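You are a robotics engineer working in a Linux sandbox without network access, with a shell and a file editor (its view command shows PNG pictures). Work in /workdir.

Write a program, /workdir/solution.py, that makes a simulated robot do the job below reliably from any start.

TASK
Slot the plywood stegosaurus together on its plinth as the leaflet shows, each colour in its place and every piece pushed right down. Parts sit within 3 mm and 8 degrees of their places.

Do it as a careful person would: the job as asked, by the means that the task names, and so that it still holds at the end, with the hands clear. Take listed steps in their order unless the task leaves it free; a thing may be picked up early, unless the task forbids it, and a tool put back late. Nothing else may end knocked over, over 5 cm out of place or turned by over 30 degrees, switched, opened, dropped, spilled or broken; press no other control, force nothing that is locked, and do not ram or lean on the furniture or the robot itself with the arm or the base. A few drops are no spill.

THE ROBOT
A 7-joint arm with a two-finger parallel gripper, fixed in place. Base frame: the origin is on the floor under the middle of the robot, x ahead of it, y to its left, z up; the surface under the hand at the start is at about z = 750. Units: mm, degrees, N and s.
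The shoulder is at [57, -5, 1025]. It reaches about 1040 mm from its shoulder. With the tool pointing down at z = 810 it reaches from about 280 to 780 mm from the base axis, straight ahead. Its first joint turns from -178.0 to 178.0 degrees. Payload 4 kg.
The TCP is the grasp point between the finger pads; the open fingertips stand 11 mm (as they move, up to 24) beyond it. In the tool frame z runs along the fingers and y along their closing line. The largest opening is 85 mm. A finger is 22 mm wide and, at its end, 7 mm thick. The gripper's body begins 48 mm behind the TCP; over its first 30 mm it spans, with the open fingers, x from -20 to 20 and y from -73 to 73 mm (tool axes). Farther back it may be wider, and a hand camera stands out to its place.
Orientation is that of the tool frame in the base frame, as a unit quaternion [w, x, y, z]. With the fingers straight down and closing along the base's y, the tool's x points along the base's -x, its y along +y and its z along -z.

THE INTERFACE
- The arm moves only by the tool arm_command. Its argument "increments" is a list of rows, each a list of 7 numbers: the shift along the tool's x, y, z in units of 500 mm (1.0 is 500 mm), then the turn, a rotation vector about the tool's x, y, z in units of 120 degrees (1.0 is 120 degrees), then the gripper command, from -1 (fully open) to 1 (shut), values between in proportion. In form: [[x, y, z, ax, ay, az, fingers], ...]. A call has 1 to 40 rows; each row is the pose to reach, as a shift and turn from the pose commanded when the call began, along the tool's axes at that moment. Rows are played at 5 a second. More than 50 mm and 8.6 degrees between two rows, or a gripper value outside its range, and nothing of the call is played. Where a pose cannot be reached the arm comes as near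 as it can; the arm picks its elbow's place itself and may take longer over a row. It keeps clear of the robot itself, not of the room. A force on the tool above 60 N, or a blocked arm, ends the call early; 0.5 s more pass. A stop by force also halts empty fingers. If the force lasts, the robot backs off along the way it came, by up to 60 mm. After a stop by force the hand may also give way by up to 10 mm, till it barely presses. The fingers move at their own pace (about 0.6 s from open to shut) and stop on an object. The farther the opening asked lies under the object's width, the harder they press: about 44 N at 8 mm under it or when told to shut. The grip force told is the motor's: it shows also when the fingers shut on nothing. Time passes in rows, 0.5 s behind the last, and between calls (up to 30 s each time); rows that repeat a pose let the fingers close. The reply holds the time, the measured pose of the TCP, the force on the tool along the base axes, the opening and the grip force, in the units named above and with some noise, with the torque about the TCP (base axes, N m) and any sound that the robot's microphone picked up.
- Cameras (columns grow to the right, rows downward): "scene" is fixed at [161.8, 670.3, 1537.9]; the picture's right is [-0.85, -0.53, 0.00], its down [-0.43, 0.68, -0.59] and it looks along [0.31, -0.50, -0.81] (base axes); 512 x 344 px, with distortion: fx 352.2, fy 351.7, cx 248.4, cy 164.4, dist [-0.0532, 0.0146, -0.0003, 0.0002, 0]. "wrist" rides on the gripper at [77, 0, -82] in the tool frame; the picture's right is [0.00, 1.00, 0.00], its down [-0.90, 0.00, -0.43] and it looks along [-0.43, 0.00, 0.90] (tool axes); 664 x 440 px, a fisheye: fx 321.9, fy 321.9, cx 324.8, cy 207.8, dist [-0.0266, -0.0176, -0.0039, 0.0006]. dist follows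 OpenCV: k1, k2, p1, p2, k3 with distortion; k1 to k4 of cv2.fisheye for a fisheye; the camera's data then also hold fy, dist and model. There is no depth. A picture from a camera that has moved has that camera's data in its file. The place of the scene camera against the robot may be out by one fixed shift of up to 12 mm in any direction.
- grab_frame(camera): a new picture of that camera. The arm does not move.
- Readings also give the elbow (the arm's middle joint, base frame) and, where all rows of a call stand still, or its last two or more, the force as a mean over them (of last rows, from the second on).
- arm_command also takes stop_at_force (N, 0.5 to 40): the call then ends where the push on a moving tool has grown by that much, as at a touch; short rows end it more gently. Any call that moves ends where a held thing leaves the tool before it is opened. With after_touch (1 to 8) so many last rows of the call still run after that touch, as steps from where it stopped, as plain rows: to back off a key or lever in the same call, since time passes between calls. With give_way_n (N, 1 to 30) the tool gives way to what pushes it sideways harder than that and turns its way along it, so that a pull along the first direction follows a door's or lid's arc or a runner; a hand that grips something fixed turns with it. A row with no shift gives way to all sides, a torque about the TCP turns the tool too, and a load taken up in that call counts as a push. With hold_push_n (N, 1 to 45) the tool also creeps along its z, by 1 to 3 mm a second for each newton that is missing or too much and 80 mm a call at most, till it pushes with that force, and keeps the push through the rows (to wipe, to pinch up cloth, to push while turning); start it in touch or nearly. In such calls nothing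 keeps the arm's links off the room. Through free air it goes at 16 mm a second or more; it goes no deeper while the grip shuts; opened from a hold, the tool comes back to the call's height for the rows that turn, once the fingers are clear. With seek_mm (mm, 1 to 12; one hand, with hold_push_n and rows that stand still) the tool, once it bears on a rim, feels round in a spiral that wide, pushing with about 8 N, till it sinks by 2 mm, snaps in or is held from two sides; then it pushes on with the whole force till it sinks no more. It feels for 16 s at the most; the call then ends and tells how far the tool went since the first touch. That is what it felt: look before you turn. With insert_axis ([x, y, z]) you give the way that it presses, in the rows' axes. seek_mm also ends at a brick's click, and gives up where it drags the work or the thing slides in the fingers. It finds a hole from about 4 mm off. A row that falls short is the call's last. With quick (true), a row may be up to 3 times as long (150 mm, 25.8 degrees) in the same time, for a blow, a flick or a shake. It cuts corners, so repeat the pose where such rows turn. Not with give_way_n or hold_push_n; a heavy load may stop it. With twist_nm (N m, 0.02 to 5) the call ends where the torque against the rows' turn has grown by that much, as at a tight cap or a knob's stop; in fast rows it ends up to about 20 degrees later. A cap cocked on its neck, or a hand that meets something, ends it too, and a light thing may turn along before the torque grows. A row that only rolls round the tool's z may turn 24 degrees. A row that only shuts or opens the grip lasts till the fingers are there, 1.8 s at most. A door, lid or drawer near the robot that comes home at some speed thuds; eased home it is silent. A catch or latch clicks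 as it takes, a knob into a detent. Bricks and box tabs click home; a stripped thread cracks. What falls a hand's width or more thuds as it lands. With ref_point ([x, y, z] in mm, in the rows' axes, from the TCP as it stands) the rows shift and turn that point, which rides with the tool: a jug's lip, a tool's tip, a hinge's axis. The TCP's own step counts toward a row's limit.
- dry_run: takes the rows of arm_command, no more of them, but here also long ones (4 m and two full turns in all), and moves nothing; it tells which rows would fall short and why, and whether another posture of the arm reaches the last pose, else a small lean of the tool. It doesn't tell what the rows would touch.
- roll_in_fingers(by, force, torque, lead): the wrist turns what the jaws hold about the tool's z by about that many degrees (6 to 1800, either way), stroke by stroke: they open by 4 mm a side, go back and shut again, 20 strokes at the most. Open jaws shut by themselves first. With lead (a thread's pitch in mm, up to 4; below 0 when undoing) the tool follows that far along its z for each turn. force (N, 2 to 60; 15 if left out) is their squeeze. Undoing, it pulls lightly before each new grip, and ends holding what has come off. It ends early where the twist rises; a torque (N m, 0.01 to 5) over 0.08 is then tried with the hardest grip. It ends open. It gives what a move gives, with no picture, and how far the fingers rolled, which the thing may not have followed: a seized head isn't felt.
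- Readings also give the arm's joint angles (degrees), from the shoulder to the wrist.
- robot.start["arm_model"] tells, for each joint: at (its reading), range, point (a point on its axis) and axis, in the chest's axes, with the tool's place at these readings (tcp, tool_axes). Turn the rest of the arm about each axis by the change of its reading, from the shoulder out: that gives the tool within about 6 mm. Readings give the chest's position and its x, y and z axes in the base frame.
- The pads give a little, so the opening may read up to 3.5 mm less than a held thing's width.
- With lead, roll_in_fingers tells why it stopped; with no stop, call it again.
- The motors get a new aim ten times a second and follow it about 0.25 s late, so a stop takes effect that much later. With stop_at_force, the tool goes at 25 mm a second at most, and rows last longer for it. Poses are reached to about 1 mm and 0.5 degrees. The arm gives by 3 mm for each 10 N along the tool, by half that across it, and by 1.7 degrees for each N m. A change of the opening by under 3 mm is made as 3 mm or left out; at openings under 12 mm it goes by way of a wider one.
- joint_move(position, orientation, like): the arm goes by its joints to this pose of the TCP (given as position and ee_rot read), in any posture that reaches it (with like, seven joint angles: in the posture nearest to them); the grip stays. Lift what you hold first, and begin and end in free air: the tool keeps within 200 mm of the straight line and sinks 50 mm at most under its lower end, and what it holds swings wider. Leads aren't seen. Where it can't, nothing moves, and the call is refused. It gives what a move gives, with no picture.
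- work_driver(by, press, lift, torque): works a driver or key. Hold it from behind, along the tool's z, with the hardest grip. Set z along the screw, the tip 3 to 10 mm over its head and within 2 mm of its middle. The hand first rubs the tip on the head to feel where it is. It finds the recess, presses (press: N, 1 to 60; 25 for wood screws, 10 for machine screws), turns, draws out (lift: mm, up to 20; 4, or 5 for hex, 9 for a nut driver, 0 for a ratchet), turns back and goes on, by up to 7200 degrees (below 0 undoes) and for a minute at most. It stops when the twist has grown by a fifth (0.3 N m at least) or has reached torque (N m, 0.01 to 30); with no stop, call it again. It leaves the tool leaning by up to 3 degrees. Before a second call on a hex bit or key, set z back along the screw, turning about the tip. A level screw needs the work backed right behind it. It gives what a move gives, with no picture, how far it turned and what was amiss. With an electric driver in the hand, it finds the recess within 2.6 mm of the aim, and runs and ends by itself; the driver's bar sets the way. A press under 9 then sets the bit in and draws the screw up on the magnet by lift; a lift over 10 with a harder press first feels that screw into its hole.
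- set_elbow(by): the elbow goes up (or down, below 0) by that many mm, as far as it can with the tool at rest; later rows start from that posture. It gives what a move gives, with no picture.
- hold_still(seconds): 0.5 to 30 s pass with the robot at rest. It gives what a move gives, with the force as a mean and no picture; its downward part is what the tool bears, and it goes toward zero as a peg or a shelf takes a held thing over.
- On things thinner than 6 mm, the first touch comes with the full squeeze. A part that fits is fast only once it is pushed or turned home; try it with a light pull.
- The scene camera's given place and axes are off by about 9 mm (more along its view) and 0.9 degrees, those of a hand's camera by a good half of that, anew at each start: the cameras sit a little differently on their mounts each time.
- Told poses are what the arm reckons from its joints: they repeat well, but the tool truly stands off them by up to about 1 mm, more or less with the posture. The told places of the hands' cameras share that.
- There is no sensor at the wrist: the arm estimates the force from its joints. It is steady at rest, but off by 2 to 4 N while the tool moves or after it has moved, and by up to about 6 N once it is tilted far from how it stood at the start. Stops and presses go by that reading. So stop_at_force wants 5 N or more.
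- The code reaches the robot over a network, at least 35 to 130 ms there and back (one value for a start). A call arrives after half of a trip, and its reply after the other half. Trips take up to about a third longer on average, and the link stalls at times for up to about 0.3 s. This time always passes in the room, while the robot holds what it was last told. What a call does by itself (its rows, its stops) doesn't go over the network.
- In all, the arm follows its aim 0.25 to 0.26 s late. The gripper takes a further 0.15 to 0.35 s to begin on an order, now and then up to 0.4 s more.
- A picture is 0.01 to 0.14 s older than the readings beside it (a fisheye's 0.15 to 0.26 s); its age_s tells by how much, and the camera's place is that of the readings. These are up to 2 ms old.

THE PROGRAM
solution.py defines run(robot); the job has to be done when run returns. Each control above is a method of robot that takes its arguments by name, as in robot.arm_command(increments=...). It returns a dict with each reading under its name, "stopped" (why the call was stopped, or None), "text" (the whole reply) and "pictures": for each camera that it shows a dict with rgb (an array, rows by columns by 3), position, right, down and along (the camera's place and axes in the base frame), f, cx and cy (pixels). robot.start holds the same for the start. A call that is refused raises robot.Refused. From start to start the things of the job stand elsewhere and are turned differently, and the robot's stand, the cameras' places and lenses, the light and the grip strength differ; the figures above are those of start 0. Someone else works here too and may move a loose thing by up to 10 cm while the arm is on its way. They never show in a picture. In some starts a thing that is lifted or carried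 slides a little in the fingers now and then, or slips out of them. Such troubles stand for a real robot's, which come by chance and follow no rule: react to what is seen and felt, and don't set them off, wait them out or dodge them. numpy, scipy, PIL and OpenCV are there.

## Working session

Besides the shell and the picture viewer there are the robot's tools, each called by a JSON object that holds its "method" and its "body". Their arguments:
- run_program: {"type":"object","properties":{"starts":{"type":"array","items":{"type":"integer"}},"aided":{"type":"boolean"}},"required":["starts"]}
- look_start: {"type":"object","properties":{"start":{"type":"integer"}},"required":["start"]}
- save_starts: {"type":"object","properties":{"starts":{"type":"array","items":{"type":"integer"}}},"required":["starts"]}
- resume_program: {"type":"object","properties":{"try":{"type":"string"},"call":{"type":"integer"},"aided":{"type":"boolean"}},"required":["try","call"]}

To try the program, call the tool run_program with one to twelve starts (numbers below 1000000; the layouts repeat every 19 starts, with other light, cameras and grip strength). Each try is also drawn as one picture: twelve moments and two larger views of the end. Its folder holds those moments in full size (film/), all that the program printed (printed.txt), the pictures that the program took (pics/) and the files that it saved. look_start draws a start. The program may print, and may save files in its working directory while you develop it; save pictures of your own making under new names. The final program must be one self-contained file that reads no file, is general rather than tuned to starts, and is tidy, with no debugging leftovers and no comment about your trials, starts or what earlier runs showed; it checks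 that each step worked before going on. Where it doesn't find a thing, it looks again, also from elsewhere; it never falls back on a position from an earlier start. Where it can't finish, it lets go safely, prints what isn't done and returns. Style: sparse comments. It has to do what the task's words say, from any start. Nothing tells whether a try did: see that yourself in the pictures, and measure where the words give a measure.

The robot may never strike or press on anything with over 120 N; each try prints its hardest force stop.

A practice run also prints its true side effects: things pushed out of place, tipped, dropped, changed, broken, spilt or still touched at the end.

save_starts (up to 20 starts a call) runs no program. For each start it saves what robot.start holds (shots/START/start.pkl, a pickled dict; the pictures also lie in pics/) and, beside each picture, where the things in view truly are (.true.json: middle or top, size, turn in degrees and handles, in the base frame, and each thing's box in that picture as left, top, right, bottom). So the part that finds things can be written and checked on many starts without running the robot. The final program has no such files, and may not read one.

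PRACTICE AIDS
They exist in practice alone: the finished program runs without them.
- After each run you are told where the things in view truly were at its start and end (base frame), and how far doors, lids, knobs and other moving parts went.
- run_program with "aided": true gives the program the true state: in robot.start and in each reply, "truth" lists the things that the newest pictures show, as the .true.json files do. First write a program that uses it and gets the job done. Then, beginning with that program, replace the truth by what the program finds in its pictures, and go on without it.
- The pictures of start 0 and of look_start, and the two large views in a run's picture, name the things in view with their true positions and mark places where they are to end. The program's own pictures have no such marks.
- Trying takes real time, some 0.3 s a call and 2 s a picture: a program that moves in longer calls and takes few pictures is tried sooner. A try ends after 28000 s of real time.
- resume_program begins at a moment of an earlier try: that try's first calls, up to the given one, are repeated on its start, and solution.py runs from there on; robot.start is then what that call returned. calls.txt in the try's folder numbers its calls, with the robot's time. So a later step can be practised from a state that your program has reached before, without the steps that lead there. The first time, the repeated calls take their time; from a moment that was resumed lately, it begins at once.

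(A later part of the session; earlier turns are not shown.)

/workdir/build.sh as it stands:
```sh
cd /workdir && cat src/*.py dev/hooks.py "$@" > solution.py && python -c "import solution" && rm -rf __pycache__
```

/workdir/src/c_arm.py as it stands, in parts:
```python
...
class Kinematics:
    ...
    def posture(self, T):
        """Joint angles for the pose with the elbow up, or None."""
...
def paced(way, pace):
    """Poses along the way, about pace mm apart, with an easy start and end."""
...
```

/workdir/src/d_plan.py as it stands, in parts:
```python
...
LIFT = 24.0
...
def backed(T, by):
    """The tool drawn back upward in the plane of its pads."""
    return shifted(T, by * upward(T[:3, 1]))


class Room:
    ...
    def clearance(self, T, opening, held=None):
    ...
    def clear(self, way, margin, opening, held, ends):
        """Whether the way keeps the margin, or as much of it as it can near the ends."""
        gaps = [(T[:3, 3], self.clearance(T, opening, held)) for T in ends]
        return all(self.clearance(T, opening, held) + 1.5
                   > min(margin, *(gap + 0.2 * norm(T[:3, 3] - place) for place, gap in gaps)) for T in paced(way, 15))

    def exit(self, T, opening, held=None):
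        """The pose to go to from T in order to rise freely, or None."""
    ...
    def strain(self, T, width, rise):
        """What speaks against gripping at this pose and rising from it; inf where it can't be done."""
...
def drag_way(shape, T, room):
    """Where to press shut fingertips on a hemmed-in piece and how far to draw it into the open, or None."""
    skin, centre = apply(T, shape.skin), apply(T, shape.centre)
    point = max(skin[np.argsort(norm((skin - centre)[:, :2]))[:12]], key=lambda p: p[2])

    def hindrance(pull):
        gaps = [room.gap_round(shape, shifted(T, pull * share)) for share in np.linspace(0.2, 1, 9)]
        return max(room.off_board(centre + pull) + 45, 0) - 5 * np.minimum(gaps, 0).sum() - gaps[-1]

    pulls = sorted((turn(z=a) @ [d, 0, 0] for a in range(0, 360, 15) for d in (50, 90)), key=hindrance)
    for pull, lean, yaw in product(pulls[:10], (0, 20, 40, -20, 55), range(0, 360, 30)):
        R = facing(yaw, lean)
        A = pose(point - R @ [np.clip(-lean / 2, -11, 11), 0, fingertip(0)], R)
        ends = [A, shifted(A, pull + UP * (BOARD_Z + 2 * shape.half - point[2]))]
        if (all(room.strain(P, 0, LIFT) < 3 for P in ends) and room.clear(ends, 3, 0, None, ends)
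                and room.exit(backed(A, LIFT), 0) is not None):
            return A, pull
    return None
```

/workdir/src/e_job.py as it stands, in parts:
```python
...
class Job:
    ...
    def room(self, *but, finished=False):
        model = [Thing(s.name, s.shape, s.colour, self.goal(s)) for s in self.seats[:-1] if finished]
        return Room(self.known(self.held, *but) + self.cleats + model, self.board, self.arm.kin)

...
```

```bash
cd /workdir; cat src/b_see.py
```

```text
# ---------------------------------------------------------------- things

HAND = "hand"
CAMERA_PLACE = np.array([77.0, 0.0, -82.0])


class Thing:
    """T is its pose on what it rides on: the hand, another thing or nothing."""

    def __init__(self, name, shape, colour, T=None):
        self.name, self.shape, self.colour, self.T, self.on = name, shape, colour, T, None

    def at(self, view=None):
        if self.on is None:
            return self.T
        return (view.tool if self.on is HAND else self.on.at(view)) @ self.T

    def root(self):
        return self.on.root() if isinstance(self.on, Thing) else self

    def middle(self):
        return apply(self.at(), self.shape.middle)


def unblocked(points, eye, things, view=None):
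    ray = (eye - points) / norm(eye - points)[:, None]
    seen = np.ones(len(points), bool)
    for thing in things:
        T = thing.at(view)
        near = seen & (norm(np.cross(apply(T, thing.shape.middle) - points, ray)) < thing.shape.radius)
        if near.any():
            seen[near] = ~thing.shape.blocks(apply(inv(T), points[near]), apply(inv(T), eye))
    return seen


def fingertip(opening):
    """How far the fingertips stand beyond the TCP."""
    return np.sqrt(57.15 ** 2 - (opening / 2 - 6) ** 2) - 32.9


def hand_boxes(opening):
    """Low and high corners in the tool frame: first the fingers, then the palm, then camera and wrist."""
    opening = min(opening, 85)
    tip, y = fingertip(opening), opening / 2
    finger = [((-11, y, tip - 38), (11, y + 7.5, tip)), ((-9, y, tip - 40), (9, y + 14, tip - 12)),
              ((-14, y, tip - 50), (14, y + 24, tip - 30)), ((-20, y * 0.6, -80), (20, y + 33, tip - 44)),
              ((-20, 0, -100), (20, 73, -46))]
    other = [((a[0], -b[1], a[2]), (b[0], -a[1], b[2])) for a, b in finger]
    rest = [((-38, -45, -150), (38, 45, -72)), ((35, -40, -125), (118, 40, -66)), ((-48, -48, -340), (88, 48, -140))]
    return np.array([b for pair in zip(finger, other) for b in pair] + rest, float)


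# ---------------------------------------------------------------- seeing

# hue, its tolerance, least and most saturation, once the board is made grey
COLOURS = {
    "red": (4, 10, 0.55, 2), "orange": (24, 10, 0.62, 2), "yellow": (51, 13, 0.58, 2),
    "green": (126, 20, 0.40, 2), "teal": (181, 16, 0.42, 2), "blue": (220, 15, 0.45, 2),
    "purple": (266, 18, 0.33, 2), "pink": (331, 15, 0.27, 2), "wood": (39, 19, 0.29, 0.72),
    "white": (0, 999, -1, 0.2), "paper": (0, 999, -1, 0.14), "any": (0, 999, 0.38, 2),
}


def ramp(x):
    return np.clip(x + 0.5, 0, 1)


def likeness(rgb, colour):
    """How well balanced pixels (the board is 1, 1, 1) match a colour, from 0 to 1."""
    hue, width, low, high = COLOURS[colour]
    h, s, v = np.moveaxis(cv2.cvtColor(np.maximum(rgb, 0) / 4, cv2.COLOR_RGB2HSV), -1, 0)
    away = np.abs((h - hue + 180) % 360 - 180)
    if colour == "white":
        grey = np.clip(v * 500, 1, 255).astype(np.uint8)
        around = np.minimum(cv2.medianBlur(grey, 41) / 500, cv2.medianBlur(grey, 121) / 440)
        bright = ramp((v / around - 1.11) / 0.1)
    else:
        bright = ramp((4 * v - (1.1 if colour == "paper" else 0.16)) / 0.1)
    return ramp((width - away) / (0.5 * width)) * ramp((s - low) / 0.12) * ramp((high - s) / 0.1) * bright


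def sample(image, uv):
    flat = np.asarray(uv, np.float32).reshape(-1, 2)
    count = len(flat)
    flat = np.resize(flat, (count // 512 + 1, 512, 2))
    got = cv2.remap(image, flat[..., 0].copy(), flat[..., 1].copy(), cv2.INTER_LINEAR)
    return got.reshape(-1, *image.shape[2:])[:count].reshape(*np.shape(uv)[:-1], *image.shape[2:])


class Camera:
    """mount is how the hand camera sits off its told place, tint the colour that it gives the board."""

    def __init__(self):
        self.mount, self.tint = np.eye(4), None

    def balanced(self, rgb):
        pixels = rgb[::3, ::3].reshape(-1, 3)
        pixels = pixels[(pixels.max(1) < 240) & (pixels.min(1) > 70)]
        grey = self.tint
        if grey is None:
            middle = cv2.blur(rgb, (5, 5))[10:-140:8, 120:-120:8].reshape(-1, 3) + 1
            shares = middle / middle.sum(1)[:, None]
            alike = (norm(shares - shares[::10, None]) < 0.012).sum(1)
            grey = middle[::10][alike.argmax()]
        for _ in range(2):
            share = pixels / grey
            plain = pixels[share.min(1) > 0.91 * share.max(1)]
            if len(plain) > 100:
                grey = np.median(plain, axis=0)
        if self.tint is None:
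            self.tint = grey
        return rgb / grey


class View:
    """A picture of the hand camera; error is how the arm stood off its reading."""

    def __init__(self, picture, camera, tool, opening):
        self.picture, self.mount, self.tool, self.opening = picture, camera.mount, tool, opening
        axes = np.array([picture["right"], picture["down"], picture["along"]], float).T
        self.told = pose(picture["position"], Rotation.from_matrix(axes).as_matrix())
        self.error = np.zeros(6)
        rgb = np.asarray(picture["rgb"], np.float32)
        self.size = np.array(rgb.shape[1::-1])
        self.rgb = camera.balanced(rgb)
        self.hand = np.zeros(rgb.shape[:2], np.uint8)
        for low, high in hand_boxes(opening)[:-2]:
            self.paint(self.hand, apply(tool, low + (high - low) * LATTICE))
        self.hand = cv2.dilate(self.hand, np.ones((5, 5), np.uint8))

    def frame(self):
        T = self.told @ self.mount
        return pose(T[:3, 3] + self.error[:3], turn(*self.error[3:]) @ T[:3, :3])

    def project(self, points):
        p, k = self.picture, self.picture["dist"]
        q = apply(inv(self.frame()), points)
        r = np.hypot(q[..., 0], q[..., 1]) + 1e-9
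        t = np.minimum(np.arctan2(r, q[..., 2]), 1.3)
        d = t * np.polyval([k[3], k[2], k[1], k[0], 1], t * t)
        return q[..., :2] * (d / r)[..., None] * [p["f"], p["fy"]] + [p["cx"], p["cy"]]

    def shows(self, uv, margin=4):
        inside = ((uv > margin) & (uv < self.size - margin)).all(-1)
        return inside & (norm(uv - [self.picture["cx"], self.picture["cy"]]) < self.size[0] * 0.49 - margin)

    def paint(self, mask, points):
        cv2.fillConvexPoly(mask, cv2.convexHull(self.project(points).round().astype(np.int32)), 1)

    def unhidden(self, points, things):
        eye = self.frame()[:3, 3]
        seen = unblocked(points, eye, things, self)
        local, lens = apply(inv(self.tool), points), apply(inv(self.tool), eye)
        for low, high in hand_boxes(self.opening)[:-2]:
            enter, leave = crossing(local, lens - local, low - [1.2, 0, 0], high + [1.2, 0, 1])
            seen &= enter >= leave
        return seen


def visible_edges(view, thing, others):
    """Points on the edges that the view should show, with their outward normals in the picture."""
    shape, T = thing.shape, thing.at(view)
    ray = apply(inv(T), view.frame()[:3, 3]) - shape.points
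    ray /= norm(ray)[:, None]
    c1, c2 = (ray * shape.face1).sum(1), (ray * shape.face2).sum(1)
    bend = (shape.face1 * shape.face2).sum(1)
    outline = (c1 > 0) != (c2 > 0)
    keep = outline | ((c1 > 0) & ((bend < 0.97) | (bend > 0.9999)))
    out = (shape.face1 + shape.face2) / 2
    points = apply(T, shape.points)
    keep &= view.shows(view.project(points))
    if keep.any():
        keep[keep] = view.unhidden(apply(T, (shape.points + 0.25 * out + 0.1 * ray)[keep]),
                                   [thing] + [o for o in others if o is not thing])
    points, R = points[keep], T[:3, :3]
    uv = view.project(points)
    along = view.project(points + 0.1 * shape.along[keep] @ R.T) - uv
    across = along[:, ::-1] * [1, -1] / (norm(along)[:, None] + 1e-9)
    side = view.project(points + 0.1 * out[keep] @ R.T) - uv
    across *= np.where((across * side).sum(1) < 0, -1, 1)[:, None]
    weight = np.minimum(norm(along) / 0.2, 1)
    return np.flatnonzero(keep), uv, across, outline[keep], weight


def find_edges(view, thing, edges, reach):
    """Searches across each expected edge for the real one."""
    _, uv, across, outline, weight = edges
    k = np.arange(-reach - 2.5, reach + 2.6, 0.5)
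    line = uv[:, None] + across[:, None] * k[:, None]
    along = across[:, None, ::-1] * [1, -1]
    rgb = sum(sample(view.rgb, line + s * along) for s in (-0.8, 0, 0.8)) / 3
    slope = norm(rgb[:, 3:] - rgb[:, :-3])
    middle, before, after = slope[:, 3:-3], slope[:, 2:-4], slope[:, 4:-2]
    where = (k[3:] + k[:-3])[3:-3] / 2
    score = np.minimum(middle, 0.3) + 0.1 * middle
    if thing.colour != "white":
        own = likeness(rgb, thing.colour)
        inner, outer = own[:, :-9], own[:, 9:]
        if thing.colour == "wood":
            score = score * (0.1 + np.maximum(inner, outer))
        else:
            score = score * np.where(outline[:, None], inner * (1.25 - outer), inner * outer)
    score = score * (middle >= before) * (middle > after) * (middle > 0.05) * np.exp(-(where / reach) ** 2)
    rows, best = np.arange(len(uv)), score.argmax(1)
    a, b, c = before[rows, best], middle[rows, best], after[rows, best]
    found = where[best] + np.clip(0.25 * (a - c) / np.minimum(a - 2 * b + c, -1e-6), -0.25, 0.25)
    return uv + across * found[:, None], weight * np.minimum(score[rows, best] / 0.1, 1) * (score[rows, best] > 0.015)


BLUR = 0.5
MOUNT_PLAY = np.array([10, 10, 10, 1.0, 1.0, 1.0])
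ARM_PLAY = np.array([0.25, 0.25, 0.25, 0.04, 0.04, 0.04])


def fit(views, plays, others, reaches=(6, 4, 2.5, 1.5), calibrate=False):
    """Moves the things in plays, with all that sits on them, till their edges lie on those in the views."""
    roots = list(plays)
    members = [(i, t) for i, root in enumerate(roots)
               for t in [root] + [o for o in others if o is not root and o.colour and o.root() is root]]
    mount, first = views[0].mount, 6 * len(roots)
    spread = [plays[t] for t in roots] + ([MOUNT_PLAY] + [ARM_PLAY] * len(views)) * calibrate
    spread = np.maximum(np.concatenate(spread), 1e-3)
    moved = np.zeros(len(spread))
    if calibrate:
        moved[first:] = np.r_[offset(np.eye(4), mount), np.ravel([v.error for v in views])]
    for reach in reaches:
        matches = []
        for j, view in enumerate(views):
            for i, thing in members:
                edges = visible_edges(view, thing, others)
                if len(edges[0]) > 3:
                    local = apply(inv(roots[i].at(view)) @ thing.at(view), thing.shape.points[edges[0]])
                    matches.append((j, i, local, *edges[2:4], *find_edges(view, thing, edges, reach)))
        for _ in range(3):
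            H, g = np.diag(spread ** -2), moved / spread ** 2
            for j, i, local, across, outline, target, weight in matches:
                view, T = views[j], roots[i].at(views[j])
                points = apply(T, local)
                uv = view.project(points + 0.01 * np.eye(4, 3)[:, None])
                miss = ((uv[3] - target) * across).sum(1)
                pull = 100 * ((uv[:3] - uv[3]) * across).sum(2).T
                J = [pull @ T[:3, :3], np.radians(np.cross(local, pull @ T[:3, :3]))]
                columns = np.arange(6) + 6 * i
                if calibrate:
                    C = view.frame()
                    swing = -np.radians(np.cross(points - C[:3, 3], pull))
                    J += [-pull @ C[:3, :3], swing @ C[:3, :3], -pull, swing]
                    columns = np.r_[columns, np.arange(6) + first, np.arange(6) + first + 6 + 6 * j]
                J = np.hstack(J)
                w = weight / (1 + (miss / (0.3 * reach)) ** 2) / max(1.0, reach / 4) ** 2
                # blur makes a whole outline look a little wider or narrower, which says nothing of the pose
                W = np.vstack([J.T, miss]) * w
                swell = W @ outline
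                normal = W @ np.c_[J, miss] - np.outer(swell, swell) / (w @ outline + BLUR ** -2)
                H[np.ix_(columns, columns)] += normal[:-1, :-1]
                g[columns] += normal[:-1, -1]
            d = -np.linalg.solve(H, g)
            moved += d
            d = d.reshape(-1, 6)
            for root, change in zip(roots, d):
                root.T = root.T @ step(change)
            if calibrate:
                mount[:] = mount @ step(d[len(roots)])
                for view, change in zip(views, d[len(roots) + 1:]):
                    view.error += change


def agreement(views, things, others):
    """The share of the things' outlines that the views bear out."""
    good, total = 0.0, 2.0
    for view, thing in product(views, things):
        edges = visible_edges(view, thing, others)
        if len(edges[0]) > 3:
            target, weight = find_edges(view, thing, edges, 2)
            use = edges[4] * (edges[3] | (thing.colour == "wood"))
            met = (weight > 0) & (norm(target - edges[1]) < 1.1)
            inside = sample(view.rgb, edges[1] - 1.5 * edges[2])[None]
            covered = likeness(inside, "any")[0] * (1 - likeness(inside, thing.colour)[0] * (thing.colour != "white"))
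            good += (use * met).sum()
            total += (use * np.maximum(met, 1 - 0.7 * covered)).sum()
    return good / total


def unlike(a, b):
    change = np.log((a + 0.1) / (b + 0.1))
    light = change.mean(-1)
    return 2 * norm(change - light[..., None]) + 0.5 * np.abs(light)


def slide(first, view, piece, others):
    """How far the piece has slid down in the fingers since the first view, by the look of its narrow edge."""
    shape, grip, down = piece.shape, piece.T, -view.tool[2, :3]
    others = [t for t in others if t is not piece]
    across = np.outer([-0.5, 0, 0.5], [0, shape.half, 0])
    eye = apply(inv(first.tool @ grip), first.frame()[:3, 3])
    slant = ((eye - shape.band) * shape.band_out).sum(1) / norm(eye - shape.band)
    front = (slant > 0.05) & ~shape.blocks(shape.band + 0.2 * shape.band_out, eye)
    band, slant = (shape.band[front, None] + across).reshape(-1, 3), np.repeat(slant[front], 3)

    def seen(picture, by):
        points = apply(picture.tool @ shifted(grip, down * by), band)
        uv = picture.project(points)
        return uv, sample(picture.rgb, uv), picture.shows(uv) * picture.unhidden(points, others)

    _, before, shown = seen(first, 0)
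    slides, costs = np.arange(-1, 26, 0.5), []
    for by in slides:
        uv, now, visible = seen(view, by)
        weight = slant * shown * visible + 1e-6
        gain = np.average(before.mean(1), weights=weight) / np.average(now.mean(1), weights=weight)
        cost = np.average(np.clip(unlike(now * gain, before), 0.15, 0.8), weights=weight)
        for outward in (-1, 1):
            end = (outward * uv[1::3, 1]).argmax() * 3 + np.arange(3)
            inner, outer = (sample(view.rgb, uv[end] + [0, outward * d]) for d in (-1.5, 1.5))
            if visible[end].any():
                cost -= 0.1 * np.minimum(unlike(inner, outer), 1)[visible[end]].mean()
        costs.append(cost + 0.002 * min(abs(by), 8))
    return slides[np.argmin(costs)]


# ---------------------------------------------------------------- searching

AREA = np.array([[200.0, -400.0], [1000.0, 800.0]])
FREE_PLAY = np.full(6, 4.0)
WIDE = (8, 5, 3, 2, 1.5)


def sliding(T, shift=4.0, yaw=5.0):
    """The play, in its own axes, of a thing that rests on a level surface."""
    up = np.abs(T[2, :3])
    return np.r_[0.3 + shift * (1 - up), 0.3 + yaw * up]


class Evidence:
    """Tells for points in space how well all views bear out a colour there. The known things hide what is
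    behind them; with on_top, the colour counts where it is seen on them."""

    def __init__(self, views, colour, known, on_top=False):
        self.views, self.colour, self.maps = views, colour, []
        pale = colour in ("white", "paper")
        for view in views:
            hidden, taken = view.hand.copy(), view.hand.copy()
            for thing in known:
                for mask in [hidden] + [taken] * (pale or thing.colour == colour or not on_top):
                    view.paint(mask, apply(thing.at(view), thing.shape.points))
            own = likeness(view.rgb, colour)
            against = (1 - own) * (1 - 0.75 * likeness(view.rgb, "any")) * (0.4 if pale else 0.8)
            self.maps.append(np.dstack([own * (1 - taken), against * (1 - hidden)]).astype(np.float32))

    def at(self, points):
        """For each view, how much speaks for and against the colour at the points."""
        for view, image in zip(self.views, self.maps):
            uv = view.project(points)
            yield np.moveaxis(sample(image, uv), -1, 0) * view.shows(uv)

    def level(self, low, high, cell, z):
        x, y = np.meshgrid(np.arange(low[0], high[0], cell), np.arange(low[1], high[1], cell), indexing="ij")
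        support, unopposed = 0.0, 1.0
        for own, against in self.at(np.dstack([x, y, np.full_like(x, z)])):
            support, unopposed = support + own, unopposed * (1 - against)
        return np.minimum(support / min(len(self.views), 2), 1) * unopposed

    def patches(self, area, heights, cell=3.0):
        """Connected patches of the colour at these heights, as ground points."""
        filled = np.max([self.level(*area, cell, z) for z in heights], axis=0) > 0.4
        count, labels = cv2.connectedComponents(cv2.dilate(filled.astype(np.uint8), np.ones((3, 3), np.uint8)))
        patches = [area[0] + cell * np.argwhere(filled & (labels == i)) for i in range(1, count)]
        return [p for p in patches if len(p) > 5]

    def placings(self, shape, centre, slack):
        """Resting poses near the centre in which the colour fills the shape and stops at it, the best first."""
        cell, levels, found = 2.5, {}, []
        slack = int(slack / cell)
        half = int(shape.radius / cell) + slack + 5
        yaws = np.linspace(0, 360, int(1.2 * shape.radius), endpoint=False)
        shifts = np.mgrid[-slack:slack + 1, -slack:slack + 1].reshape(2, -1).T
        around = (shape.points + 6 * (shape.face1 + shape.face2))[::len(shape.points) // 60]
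        for rest in rests(shape):
            inner = shape.inner
            if self.colour == "white":
                above = inner + 3.5 * rest[2, :3]
                inner = inner[~shape.covers(above[:, ::2]) | (np.abs(above[:, 1]) > shape.half)]
            inner = inner[:70]
            points = apply(rest, np.vstack([inner, around]))
            weights = np.r_[np.full(len(inner), 1 / len(inner)), np.full(len(around), -0.7 / len(around))]
            rows = np.round((points[:, 2] - BOARD_Z - 3) / 4.5).astype(int)
            for row in set(rows) - set(levels):
                levels[row] = self.level(centre - half * cell, centre + (half + 0.5) * cell, cell,
                                         BOARD_Z + 3 + 4.5 * row)
            stack = np.array([levels[row] for row in rows], np.float32)
            scores = []
            for yaw in yaws:
                at = np.round(points @ turn(z=yaw)[:2].T / cell).astype(int)[:, None] + shifts + half
                scores.append(weights @ stack[np.arange(len(rows))[:, None], at[..., 0], at[..., 1]])
            scores = np.array(scores)
            for _ in range(2):
                i, j = np.unravel_index(scores.argmax(), scores.shape)
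                found.append((scores[i, j], pose((*(centre + cell * shifts[j]), 0), turn(z=yaws[i])) @ rest))
                scores[np.cos(np.radians(yaws - yaws[i])) > 0.5] = -1
        return sorted(found, key=lambda f: -f[0])

    def lumps(self, area, cell=4.0):
        """The middles of the largest lumps of the colour in the space over the area."""
        low = np.r_[area[0], TABLE_Z + 2]
        filled = np.dstack([self.level(*area, cell, z) for z in low[2] + cell * np.arange(42)]) > 0.5
        labels = ndimage.label(filled, np.ones((3, 3, 3)))[0]
        sizes = np.bincount(labels.ravel())[1:]
        return [low + cell * np.argwhere(labels == i + 1).mean(0) for i in np.argsort(-sizes)[:3] if sizes[i] > 8]

    def attitudes(self, shape, centre):
        """Poses, turned any way, in which the shape covers the most of the colour about the centre."""
        rays = np.array([view.frame()[:3, 3] - centre for view in self.views])
        rays /= norm(rays)[:, None]

        def cover(turns, places):
            R = turns.as_matrix()
            points = (shape.inner[:70] - shape.centre) @ R.transpose(0, 2, 1) + places[:, None]
            face = np.minimum(np.abs(rays @ R[:, :, 1].T), 1)
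            area = face + 2 * shape.half / shape.radius * np.sqrt(1 - face ** 2)
            fill = np.array([(own - against - 0.1).mean(1) for own, against in self.at(points)])
            return (area * fill).mean(0) - 0.02 * np.maximum(TABLE_Z - points[..., 2].min(1), 0)

        turns = Rotation.from_quat(RANDOM.normal(size=(4000, 4)))
        places = centre + RANDOM.normal(0, 0.06 * shape.radius, (4000, 3))
        kept = np.argsort(-cover(turns, places))[:48]
        for spread in np.geomspace(14, 1.5, 10):
            noise = RANDOM.normal(0, spread, (48 * 24, 6)) * (np.arange(48 * 24) % 24 > 0)[:, None]
            turns = Rotation.from_rotvec(noise[:, :3], degrees=True) * turns[np.repeat(kept, 24)]
            places = places[np.repeat(kept, 24)] + noise[:, 3:] * shape.radius / 150
            scores = cover(turns, places)
            kept = scores.reshape(48, 24).argmax(1) + 24 * np.arange(48)
        found = []
        for i in sorted(kept, key=lambda i: -scores[i]):
            T = pose(places[i], turns[i].as_matrix()) @ pose(-shape.centre)
            if scores[i] > 0.7 * scores.max() and all(norm(rotvec(inv(T) @ other)) > 15 for other in found):
                found.append(T)
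        return found[:10]


def resting(shape, R, ground=BOARD_Z):
    """The pose in which the shape, so turned, lies on the ground with its middle over the origin."""
    middle = R @ shape.middle
    return pose((-middle[0], -middle[1], ground - (shape.corners @ R[2]).min()), R)


def rests(shape):
    if shape is PLINTH:
        return [resting(shape, np.eye(3))]
    ways = [np.eye(3), turn(x=90)] + [turn(x=-90)] * (shape in (HEAD, BODY))
    ways += [turn(y=a) for a in (-90, 155, 180) if shape is HEAD]
    return [resting(shape, R, ground) for ground in (BOARD_Z, TABLE_Z) for R in ways]


def tried(views, thing, known, T, play):
    """The agreement and pose that a fit from T ends with."""
    trial = Thing(thing.name, thing.shape, thing.colour, T)
    fit(views, {trial: play}, known, WIDE)
    share = agreement(views, [trial], known)
    log("      trial", thing.name, round(share, 2), trial.middle(), trial.T[2, :3])
    return share, trial.T


def search(views, thing, known, near, area=AREA, lodged=False):
    """Looks over the area for the thing at rest, from near outward, then if asked for it tilted or lodged;
    gives its pose or None."""
    shape, evidence = thing.shape, Evidence(views, thing.colour, known)
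    upright = np.arange(31, 54, 5) if thing.colour == "white" else shape.high[2] * np.array([0.45, 0.6])
    spots, found = [], [(0.6, None)]
    for heights in (BOARD_Z + upright, [TABLE_Z + 3, BOARD_Z + 3]):
        circles = [cv2.minEnclosingCircle(p.astype(np.float32)) for p in evidence.patches(area, heights)]
        circles = [c for c in circles if (0.8 if shape is PLINTH else 0.25) < c[1] / shape.radius < 2]
        spots += sorted(circles, key=lambda c: norm(c[0] - near[:2]))[:5]
    for centre, size in sorted(spots, key=lambda c: norm(c[0] - near[:2]) // 150):
        placings = evidence.placings(shape, np.array(centre), 16 + 0.4 * abs(size - shape.radius))
        found += [tried(views, thing, known, T, FREE_PLAY if shape is PLINTH else sliding(T))
                  for fill, T in placings[:10 if shape is HEAD else 4] if fill > max(0.2, 0.7 * placings[0][0])]
        if max(share for share, _ in found) > 0.72:
            break
    if lodged and max(share for share, _ in found) < 0.85:
        evidence, guesses = Evidence(views, thing.colour, known, on_top=True), [thing.T] * (thing.T is not None)
        for guesses in chain([guesses], (evidence.attitudes(shape, centre) for centre in evidence.lumps(area))):
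            found += [(share - 0.05, T) for share, T in (tried(views, thing, known, G, 2 * FREE_PLAY) for G in guesses)]
            if max(share for share, _ in found) > 0.75:
                break
    return max(found, key=lambda f: f[0])[1]


def shift_mount(views, places):
    """The camera's shift on its mount that makes one thing's places, seen in several views, agree."""
    rows = [np.c_[np.eye(3, 2), -view.frame()[:3, :3]] for view in views]
    solved = np.linalg.lstsq(np.vstack(rows), np.ravel([T[:3, 3] - BOARD_Z * UP for T in places]), rcond=None)[0]
    views[0].mount[:] = views[0].mount @ pose(solved[2:])
    return pose((*solved[:2], BOARD_Z), turn(z=heading(places[0]) % 180))


def find_leaflet(views, plinth):
    """The leaflet leans back from the near edge of the white that it hides of the table."""
    for patch in sorted(Evidence(views, "paper", []).patches(AREA, [TABLE_Z], 5.0), key=len, reverse=True):
        away = patch - plinth.T[:2, 3]
        away = away[away @ -plinth.T[:2, 1] > 135]
        if len(away) > 300:
            yaw = max(np.arange(0, 360), key=lambda a: np.percentile(away @ turn(z=a)[:2, 0], 0.5))
            near = np.percentile(away @ turn(z=yaw)[:2, 0], 0.5)
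            T = pose((*plinth.T[:2, 3], TABLE_Z), turn(z=yaw)) @ pose((near - 5, 0, 0))
            return [Thing("leaflet", LEAFLET, None, T)]
    return []
```

```bash
cd /workdir; for f in hooks.py x_drop.py x_resume.py t_case.py ll.sh tr.sh lib.py; do echo "--- $f"; cat dev/$f; done; ls runs old
```

```text
--- hooks.py


import pickle, time
np.set_printoptions(suppress=True, linewidth=200, precision=2)
KNOWN = ["time_s","position","ee_rot","contact_force","torque","opening","finger_force","joint angles","elbow","chest position","chest axes","joints allow a turn about the tool's z of", "mean force"]
_n = [0, 0, None, None]
def log(*a):
    with open("log.txt", "a") as f: print(*a, file=f)
def note(arm, reply):
    _n[1] += 1
    log("    c%d" % (_n[1] - 1), arm.tool[:3, 3].round(1), arm.force, arm.opening, reply["time_s"], arm.joints[[2, 6]], [l for l in reply["text"].split("\n") if l.split(":")[0] not in KNOWN] or "")
def keep(view, arm, reply):
    _n[0] += 1; _n[1] += 1
    log("    view", _n[0], "c%d" % (_n[1] - 1), "cpu %.1f" % time.process_time())
    _n[2] = dict(pictures=dict(wrist=view.picture), tool=view.tool, opening=view.opening, mount=view.mount.copy(), tint=arm.camera.tint, truth=reply.get("truth"))
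    _n[3] = view
    pickle.dump(_n[2], open(f"view{_n[0]}.pkl", "wb"))
def show(job):
    names = {id(v): k for k, v in globals().items() if isinstance(v, Shape)}
    _n[2]["things"] = [(t.name, names[id(t.shape)], t.colour, t.at(_n[3]), t.on is HAND) for t in job.known()]
    pickle.dump(_n[2], open(f"view{_n[0]}.pkl", "wb"))
--- x_drop.py


_drop = dict(rng=None, left=None)
DROPS = 3
_follow = Job.follow
def _dropping(self, T):
    arm = self.arm
    if _drop["rng"] is None:
        _drop["rng"] = np.random.default_rng(int(abs(arm.robot.start["position"][0] * 1000 + arm.robot.start["position"][1] * 10)) + 7)
        _drop["left"] = set(_drop["rng"].choice([0, 1, 3, 4, 5, 6, 7, 8, 9, 10, 11, 12], DROPS, replace=False))
    i = sum(bool(s.piece) for s in self.seats)
    if self.held and i in _drop["left"] and (self.held is not self.head or i == 12):
        _drop["left"].remove(i)
        ways = self.room().route(arm.aim, T, arm.opening, self.held)
        rows = [P for way in ways for P in paced(way, 30)]
        n = int(_drop["rng"].integers(1, len(rows)))
        arm.play(rows[:n])
        arm.fingers = 1 - 2 * (self.width + 8) / 85
        arm.play(rows[n:n + 1] * 3)
        arm.fingers = 1.0
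        arm.play([arm.aim] * 3)
        log("DROP", self.held.name, n, len(rows), arm.tool[:3, 3])
        raise Trouble("dropped for practice")
    _follow(self, T)
Job.follow = _dropping
--- x_resume.py


def _view(job, run, n):
    r = pickle.load(open(f"/workdir/runs/{run}/view{n}.pkl", "rb"))
    job.arm.camera.mount[:] = r["mount"]; job.arm.camera.tint = r["tint"]
    return View(r["pictures"]["wrist"], job.arm.camera, r["tool"], r["opening"]), r
def restore(robot, run, n, done, holding=True):
    """The job as it stood at view n (the first view of a grip), with so many seats done."""
    job = Job(robot)
    v, r = _view(job, run, n)
    job.fixtures = [Thing(a, globals()[s], c, T) for a, s, c, T, h in r["things"] if not c]
    job.plinth.T = r["things"][0][3]
    job.board = job.plinth.T @ pose((0, 40, 0))
    job.cleats = [Thing("cleat", CLEAT, None, job.plinth.T @ pose((x, y, 0))) for x in (-80, 80) for y in (-37, 37)]
    for p in job.pieces:
        for a, s, c, T, h in r["things"]:
            if a == p.name:
                p.T = T
                if h:
                    p.on, p.T, job.held = HAND, inv(v.tool) @ T, p
                    job.first_view, job.first_grip, job.width, job.arm.fingers = v, p.T, 2 * p.shape.half, 1.0
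    for seat in job.seats[:done]:
        p = min((p for p in job.pieces if p is not job.held), key=lambda p: norm(p.at()[:3, 3] - job.goal(seat)[:3, 3]))
        seat.piece = p
        p.on, p.T = (None, job.goal(seat)) if p is job.body else (job.mate(seat), seat.T)
    return job
--- t_case.py
from dev.t_plan import *
def job_from(run,n):
    v=V(run,n); job=Job(R); th=TH(v)
    job.plinth.T=th[0].T; job.fixtures=[t for t in th if not t.colour]
    for p in job.pieces:
        for t in th:
            if t.name==p.name:
                p.T=t.T
                if t.on is HAND: p.on=HAND; job.held=p
    job.board=job.plinth.T@pose((0,40,0))
    job.cleats=[Thing("cleat", CLEAT, None, job.plinth.T @ pose((x, y, 0))) for x in (-80, 80) for y in (-37, 37)]
    job.arm.tool=job.arm.aim=v.tool; job.arm.opening=v.opening
    return job,v
def named(job,name):
    i=[p.name for p in job.pieces].index(name); return job.pieces[i],job.seats[i]
def chain(job,piece,seat,T):
    room=job.room(piece); out=[]; t=time.time()
    for n in range(4):
        if job.seating(piece,T,seat)[0]<np.inf: out.append('OK'); break
        c,place,G,w=regrasp(piece.shape,T,room,room.free_spots(T[:3,3]),lambda P: job.seating(piece,P,seat)[0])
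        if place is None:
            w=drag_way(piece.shape,T,room)
            if w is None: out.append('FAIL'); break
            out.append('drag %s lean %.0f'%(w[1].round(),np.degrees(np.arcsin(w[0][2,0])))); T=pose((*apply(T,piece.shape.middle)[:2]+w[1][:2],0),turn(z=heading(T)))@resting(piece.shape,turn(x=90)); continue
        try:
            L=Thing('l',piece.shape,None,inv(G)); L.on=HAND; room.route(backed(T@G,LIFT),shifted(place@G,HOVER*UP),w,L); r=''
        except Trouble: r=' NOROUTE'
        out.append('c%.1f w%.0f %.0f>%.0f %s%s'%(c,w,*np.degrees(np.arcsin([(T@G)[2,0],(place@G)[2,0]])),place[2,:3].round(1),r)); T=place
        if 0.3<abs(T[2,1])<0.99: T=pose((*apply(T,piece.shape.middle)[:2],0),turn(z=heading(T)))@resting(piece.shape,turn(x=90))
    return out,'%.0fs'%(time.time()-t)
if __name__=='__main__':
    for run,n,name in (('025_start146',53,'purple rib'),('025_start145',83,'back blue plate'),('025_start136',107,'tail'),('013_start0',58,'orange rib'),('013_start9',46,'yellow rib'),('013_start9',70,'yellow rib'),('013_start11',92,'front blue plate'),('013_start12',39,'front legs'),('013_start13',152,'head'),('013_start2',24,'front legs'),('013_start2',59,'yellow rib')):
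        job,v=job_from(run,n); piece,seat=named(job,name)
        if name=='front legs': seat=job.seats[1]
        print(run,name,*chain(job,piece,seat,piece.T),flush=True)
--- ll.sh
grep -vE "^    c[0-9]|^      trial" /workdir/runs/$1_start$2/log.txt | awk '/^    view/{v=$2; next} {print "v" v, $0}' | tr -s ' ' | cut -c1-${3:-150}
--- tr.sh
sh /workdir/dev/ll.sh $1 $2 | grep -E "DROP|DRAG|TROUBLE|REGRASP|hunt|inspect|put down|skipped|STOP|AUDIT|tipped|left .*\((-|[0-9]\.|[1-9]|0, [^0]|0, 0\.)" | sed 's/array//g; s/([\[]/[/g; s/\])/]/g; s/-0\.\([], ]\)/0\1/g' | awk '{k=$2 $3 $4 $5 $6; if (c[k]++<2) print}' | cut -c1-${3:-125}
--- lib.py
import pickle, numpy as np, cv2, glob, json, time, re
np.set_printoptions(suppress=True,linewidth=200,precision=2)
for f in sorted(glob.glob('/workdir/src/*.py')): exec(compile(open(f).read(),f,'exec'))
from dev.show import grid, up, load
QUIET=[False]
def log(*a):
    if not QUIET[0]: print(*a)
def note(*a): pass
def keep(*a): pass
def overlay(v,things,others=None,k=2,crop=None,hand=False):
    others=things if others is None else others
    im=up(np.ascontiguousarray(v.picture['rgb'][...,::-1]),k)
    if hand:
        for c in cv2.findContours(v.hand,cv2.RETR_LIST,cv2.CHAIN_APPROX_NONE)[0]: cv2.polylines(im,[(c*k).astype(np.int32)],True,(0,255,255))
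    for t in things:
        if t.T is None: continue
        e=visible_edges(v,t,others)
        for u,o in zip(e[1],e[3]): cv2.circle(im,tuple(int(round(x*4)) for x in (u+.5)*k-.5),3,(255,255,255) if o else (0,0,0),-1,cv2.LINE_AA,2)
    if crop: im=im[int(crop[1]*k):int(crop[3]*k),int(crop[0]*k):int(crop[2]*k)]
    return im
LAY=[('plinth',PLINTH,'wood',0,0,90),('leg1',LEG,'teal',-40,190,0),('leg2',LEG,'teal',-40,245,0),('body',BODY,'green',105,10,90),('yellow',SMALL_RIB,'yellow',-40,-245,0),('orange',BIG_RIB,'orange',60,-190,0),('red',BIG_RIB,'red',-40,-300,0),('purple',SMALL_RIB,'purple',-40,-190,0),('pink1',SMALL_PLATE,'pink',-40,300,0),('blue1',BIG_PLATE,'blue',60,215,90),('blue2',BIG_PLATE,'blue',60,-265,90),('pink2',SMALL_PLATE,'pink',60,295,90),('tail',TAIL,'white',-45,-135,0)]
def world(px,py):
    return [Thing(n,s,c,pose((px+x,py+y,759),turn(z=a))) for n,s,c,x,y,a in LAY]
PL={0:(520,245),1:(620,195),2:(620,195),3:(520,245),4:(570,245),5:(570,245),6:(570,295),7:(570,295),8:(570,245),9:(570,245),10:(570,245),11:(620,145),12:(570,345),13:(570,145),14:(570,145),15:(620,245),16:(620,145),17:(620,195),18:(570,145)}
def V(run,n,mount=None):
    d=glob.glob(f'/workdir/runs/{run:03d}_*')[0] if isinstance(run,int) else f'/workdir/runs/{run}'
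    r=load(f'{d}/view{n}.pkl')
    cam=mount
    if cam is None:
        cam=Camera(); cam.mount=r['mount'].copy(); cam.tint=r.get('tint')
    v=View(r['pictures']['wrist'],cam,r['tool'],r['opening']); v.r=r
    return v
def bgr(v): return np.ascontiguousarray(v.picture['rgb'][...,::-1])
def TH(v):
    out=[]
    for n,s,c,T,h in v.r.get('things',[]):
        t=Thing(n,globals()[s],c,T)
        if h: t.on=HAND; t.T=inv(v.tool)@T
        out.append(t)
    return out
def sheet(run,ns,k=1,cols=3,crop=None,over=True,f='v/a.png'):
    ims=[]
    for n in ns:
        v=V(run,n); th=TH(v) if over else []
        im=overlay(v,[t for t in th if t.colour],th,k=max(k,1),crop=crop).copy()
        if k<1: im=cv2.resize(im,None,fx=k,fy=k,interpolation=cv2.INTER_AREA)
        cv2.putText(im,str(n),(8,24),0,.8,(0,255,255),2); ims.append(im)
    cv2.imwrite('/workdir/'+f,grid(ims,cols))
old:
sol_014.py
src_v1

runs:
002_start4
003_start0
004_start0
005_start0
006_start0
007_start0
008_start0
009_start0
009_start1
009_start11
009_start12
009_start13
009_start15
009_start17
009_start33
009_start4
009_start41
009_start60
009_start7
010_start0
011_start0
011_start1
011_start10
011_start11
011_start2
011_start3
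011_start4
011_start5
011_start6
011_start7
011_start8
011_start9
012_start1
012_start4
013_start0
013_start11
013_start12
013_start13
013_start2
013_start4
013_start5
013_start9
014_start115
014_start118
014_start123
014_start124
014_start125
014_start126
014_start127
014_start128
014_start129
014_start130
014_start131
014_start132
015_start126
016_start126
017_start126
018_start132
019_start118
020_start123
021_start127
022_start118
023_start123
024_start125
025_start133
025_start136
025_start139
025_start140
025_start142
025_start144
025_start145
025_start146
```

```bash
cd /workdir; python - <<'E'
import re
s=open('src/d_plan.py').read()
s=s.replace("""        if (all(room.strain(P, 0, LIFT) < 3 for P in ends) and room.clear(ends, 3, 0, None, ends)
                and room.exit(backed(A, LIFT), 0) is not None):
""","""        way = [backed(A, LIFT), *ends, backed(ends[1], LIFT)]
        if (all(room.clearance(P, 0) > 2 for P in paced(way, 15)) and room.exit(way[0], 0) is not None
                and all(room.kin.posture(P) is not None for P in way)):
""")
open('src/d_plan.py','w').write(s)
E
timeout 550 python -m dev.t_case
```

```text
025_start146 purple rib ['drag [-90.   0.   0.] lean 20', 'c3.8 w56 0>0 [0. 1. 0.]', 'c10.9 w46 -28>62 [0. 0. 1.]', 'OK'] 15s
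025_start145 back blue plate ['c1.9 w6 -0>-0 [-0.7 -0.6 -0.4]', 'c5.5 w36 0>0 [0. 1. 0.]', 'c10.2 w35 -28>62 [0. 0. 1.]', 'OK'] 9s
025_start136 tail ['c6.7 w54 -15>-17 [0. 1. 0.]', 'c7.8 w54 -28>62 [0. 0. 1.]', 'OK'] 6s
013_start0 orange rib ['c1.1 w6 -0>0 [ 0.7 -0.6 -0.4]', 'c10.3 w56 -28>62 [0. 0. 1.]', 'OK'] 4s
013_start9 yellow rib ['drag [43. 25.  0.] lean 0', 'c3.8 w56 0>-0 [0. 1. 0.]', 'c8.6 w46 -28>62 [0. 0. 1.]', 'OK'] 12s
013_start9 yellow rib ['drag [43. 25.  0.] lean 0', 'c4.4 w56 -0>-0 [0. 1. 0.]', 'c8.6 w46 -28>62 [0. 0. 1.]', 'OK'] 12s
013_start11 front blue plate ['FAIL'] 8s
013_start12 front legs ['c5.4 w72 0>22 [ 0. -1.  0.]', 'c8.9 w58 -28>62 [0. 0. 1.]', 'OK'] 3s
013_start13 head ['drag [ 25. -43.   0.] lean 0', 'c2.8 w54 0>0 [0. 1. 0.]', 'c7.9 w53 -28>62 [0. 0. 1.]', 'OK'] 9s
013_start2 front legs ['c8.2 w58 0>64 [0. 0. 1.]', 'OK'] 2s
013_start2 yellow rib ['c3.8 w56 -0>0 [0. 1. 0.]', 'c10.9 w46 -28>62 [0. 0. 1.]', 'OK'] 5s
```

```bash
cd /workdir; sh build.sh dev/x_drop.py
```

```text
(no output)
```

{"method": "run_program", "body": {"starts": [146,145,136,149], "aided": true}}

```text
start 146: the program ran to its end; ended at 867 s after 494 calls; force stops 0; side effects: none; picture: runs/026_start146/film.png
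truly, at the start (base frame, mm): leg piece middle [530.0, 335.0, 795.0], turned 0.0 degrees; leg piece middle [530.0, 390.0, 795.0], turned 0.0 degrees; dinosaur body middle [675.0, 142.0, 785.0], turned -90.0 degrees; rib piece middle [530.0, -100.0, 787.0], turned 0.0 degrees; rib piece middle [630.0, -45.0, 791.0], turned 0.0 degrees; rib piece middle [530.0, -155.0, 791.0], turned 0.0 degrees; rib piece middle [530.0, -45.0, 787.0], turned 0.0 degrees; back plate middle [530.0, 445.0, 780.0], turned 0.0 degrees; back plate middle [630.0, 360.0, 785.0], turned -90.0 degrees; back plate middle [630.0, -120.0, 785.0], turned -90.0 degrees; back plate middle [630.0, 440.0, 780.0], turned -90.0 degrees; dinosaur head middle [592.0, 310.0, 772.0], turned -179.0 degrees; tail piece middle [525.0, 10.0, 786.0], turned 0.0 degrees; dinosaur plinth middle [570.0, 145.0, 768.0], turned -90.0 degrees; dinosaur board middle [530.0, 145.0, 760.0], turned -90.0 degrees
truly, at the end (base frame, mm): leg piece middle [571.0, 105.0, 801.0], turned 0.0 degrees; leg piece middle [570.0, 185.0, 801.0], turned 0.0 degrees; dinosaur body middle [570.0, 132.0, 835.0], turned -90.0 degrees; rib piece middle [570.0, 205.0, 855.0], turned 1.0 degrees; rib piece middle [570.0, 165.0, 859.0], turned 0.0 degrees; rib piece middle [571.0, 125.0, 859.0], turned 1.0 degrees; rib piece middle [571.0, 85.0, 855.0], turned 0.0 degrees; back plate middle [571.0, 85.0, 884.0], turned 90.0 degrees; back plate middle [571.0, 165.0, 897.0], turned -89.0 degrees; back plate middle [571.0, 125.0, 897.0], turned -90.0 degrees; back plate middle [570.0, 205.0, 884.0], turned -89.0 degrees; dinosaur head middle [592.0, 310.0, 772.0], turned -179.0 degrees; tail piece middle [511.0, 0.0, 794.0], turned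 -16.0 degrees
front legs: dropped for practice
purple rib: dropped for practice
tail: dropped for practice
stopping: can't find the tail
not done: tail, head

start 145: the program ran to its end; ended at 1153 s after 685 calls; force stops 0; side effects: none; picture: runs/026_start145/film.png
truly, at the start (base frame, mm): leg piece middle [530.0, 535.0, 795.0], turned 0.0 degrees; leg piece middle [530.0, 590.0, 795.0], turned 0.0 degrees; dinosaur body middle [675.0, 342.0, 785.0], turned -90.0 degrees; rib piece middle [530.0, 100.0, 787.0], turned 0.0 degrees; rib piece middle [630.0, 155.0, 791.0], turned 0.0 degrees; rib piece middle [530.0, 45.0, 791.0], turned 0.0 degrees; rib piece middle [530.0, 155.0, 787.0], turned 0.0 degrees; back plate middle [530.0, 645.0, 780.0], turned 0.0 degrees; back plate middle [630.0, 560.0, 785.0], turned -90.0 degrees; back plate middle [630.0, 80.0, 785.0], turned -90.0 degrees; back plate middle [630.0, 640.0, 780.0], turned -90.0 degrees; dinosaur head middle [426.0, 414.0, 772.0], turned 39.0 degrees; tail piece middle [525.0, 210.0, 786.0], turned 0.0 degrees; dinosaur board middle [530.0, 345.0, 760.0], turned -90.0 degrees; dinosaur plinth middle [570.0, 345.0, 768.0], turned -90.0 degrees
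truly, at the end (base frame, mm): leg piece middle [571.0, 305.0, 801.0], turned 0.0 degrees; leg piece middle [570.0, 385.0, 801.0], turned 0.0 degrees; dinosaur body middle [571.0, 332.0, 835.0], turned -90.0 degrees; rib piece middle [570.0, 405.0, 855.0], turned 0.0 degrees; rib piece middle [571.0, 365.0, 859.0], turned 0.0 degrees; rib piece middle [571.0, 325.0, 859.0], turned 0.0 degrees; rib piece middle [571.0, 285.0, 855.0], turned 0.0 degrees; back plate middle [571.0, 286.0, 884.0], turned -89.0 degrees; back plate middle [571.0, 366.0, 897.0], turned -90.0 degrees; back plate middle [571.0, 325.0, 897.0], turned -90.0 degrees; back plate middle [571.0, 405.0, 884.0], turned -90.0 degrees; dinosaur head middle [570.0, 490.0, 845.0], turned -91.0 degrees; tail piece middle [571.0, 214.0, 850.0], turned 1.0 degrees; dinosaur board middle [530.0, 345.0, 760.0], turned -90.0 degrees; dinosaur plinth middle [570.0, 345.0, 768.0], turned -90.0 degrees
yellow rib: dropped for practice
back blue plate: dropped for practice
back pink plate: dropped for practice
all pieces are seated

start 136: the program ran to its end; ended at 1143 s after 688 calls; force stops 0; side effects: none; picture: runs/026_start136/film.png
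truly, at the start (base frame, mm): leg piece middle [480.0, 435.0, 795.0], turned 0.0 degrees; leg piece middle [480.0, 490.0, 795.0], turned 0.0 degrees; dinosaur body middle [625.0, 242.0, 785.0], turned -90.0 degrees; rib piece middle [480.0, 0.0, 787.0], turned 0.0 degrees; rib piece middle [580.0, 55.0, 791.0], turned 0.0 degrees; rib piece middle [480.0, -55.0, 791.0], turned 0.0 degrees; rib piece middle [480.0, 55.0, 787.0], turned 0.0 degrees; back plate middle [480.0, 545.0, 780.0], turned 0.0 degrees; back plate middle [580.0, 460.0, 785.0], turned -90.0 degrees; back plate middle [580.0, -20.0, 785.0], turned -90.0 degrees; back plate middle [580.0, 540.0, 780.0], turned -90.0 degrees; dinosaur head middle [403.0, 508.0, 772.0], turned 17.0 degrees; tail piece middle [475.0, 110.0, 786.0], turned 0.0 degrees; dinosaur plinth middle [520.0, 245.0, 768.0], turned -90.0 degrees; dinosaur board middle [480.0, 245.0, 760.0], turned -90.0 degrees; dinosaur leaflet middle [786.0, 219.0, 883.0], turned -94.0 degrees
truly, at the end (base frame, mm): leg piece middle [521.0, 205.0, 801.0], turned 0.0 degrees; leg piece middle [521.0, 285.0, 801.0], turned 0.0 degrees; dinosaur body middle [521.0, 232.0, 835.0], turned -90.0 degrees; rib piece middle [521.0, 305.0, 855.0], turned 1.0 degrees; rib piece middle [521.0, 265.0, 859.0], turned -180.0 degrees; rib piece middle [521.0, 225.0, 859.0], turned 0.0 degrees; rib piece middle [522.0, 185.0, 855.0], turned 0.0 degrees; back plate middle [521.0, 185.0, 884.0], turned 90.0 degrees; back plate middle [522.0, 265.0, 897.0], turned -90.0 degrees; back plate middle [522.0, 225.0, 897.0], turned -89.0 degrees; back plate middle [521.0, 305.0, 884.0], turned -89.0 degrees; dinosaur head middle [520.0, 391.0, 844.0], turned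 -90.0 degrees; tail piece middle [522.0, 114.0, 850.0], turned 1.0 degrees; dinosaur board middle [480.0, 245.0, 760.0], turned -90.0 degrees; dinosaur plinth middle [520.0, 245.0, 768.0], turned -90.0 degrees; dinosaur leaflet middle [786.0, 219.0, 883.0], turned -94.0 degrees
orange rib: dropped for practice
purple rib: dropped for practice
tail: dropped for practice
all pieces are seated

start 149: the program ran to its end; ended at 1176 s after 692 calls; force stops 0; side effects: none; picture: runs/026_start149/film.png
truly, at the start (base frame, mm): leg piece middle [580.0, 335.0, 795.0], turned 0.0 degrees; leg piece middle [580.0, 390.0, 795.0], turned 0.0 degrees; dinosaur body middle [725.0, 142.0, 785.0], turned -90.0 degrees; rib piece middle [580.0, -100.0, 787.0], turned 0.0 degrees; rib piece middle [680.0, -45.0, 791.0], turned 0.0 degrees; rib piece middle [580.0, -155.0, 791.0], turned 0.0 degrees; rib piece middle [580.0, -45.0, 787.0], turned 0.0 degrees; back plate middle [580.0, 445.0, 780.0], turned 0.0 degrees; back plate middle [680.0, 360.0, 785.0], turned -90.0 degrees; back plate middle [680.0, -120.0, 785.0], turned -90.0 degrees; back plate middle [680.0, 440.0, 780.0], turned -90.0 degrees; dinosaur head middle [492.0, 229.0, 772.0], turned -114.0 degrees; tail piece middle [575.0, 10.0, 786.0], turned 0.0 degrees; dinosaur board middle [580.0, 145.0, 760.0], turned -90.0 degrees; dinosaur plinth middle [620.0, 145.0, 768.0], turned -90.0 degrees
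truly, at the end (base frame, mm): leg piece middle [620.0, 105.0, 801.0], turned 0.0 degrees; leg piece middle [621.0, 185.0, 801.0], turned 0.0 degrees; dinosaur body middle [621.0, 132.0, 835.0], turned -90.0 degrees; rib piece middle [621.0, 205.0, 855.0], turned 0.0 degrees; rib piece middle [621.0, 165.0, 859.0], turned 0.0 degrees; rib piece middle [621.0, 125.0, 859.0], turned 0.0 degrees; rib piece middle [621.0, 85.0, 855.0], turned 0.0 degrees; back plate middle [620.0, 85.0, 884.0], turned 90.0 degrees; back plate middle [621.0, 165.0, 897.0], turned -90.0 degrees; back plate middle [621.0, 125.0, 897.0], turned -90.0 degrees; back plate middle [621.0, 204.0, 884.0], turned -90.0 degrees; dinosaur head middle [621.0, 291.0, 844.0], turned -90.0 degrees; tail piece middle [620.0, 14.0, 850.0], turned 0.0 degrees; dinosaur board middle [580.0, 145.0, 760.0], turned -90.0 degrees; dinosaur plinth middle [620.0, 145.0, 768.0], turned -90.0 degrees
orange rib: dropped for practice
purple rib: dropped for practice
head: dropped for practice
all pieces are seated
```

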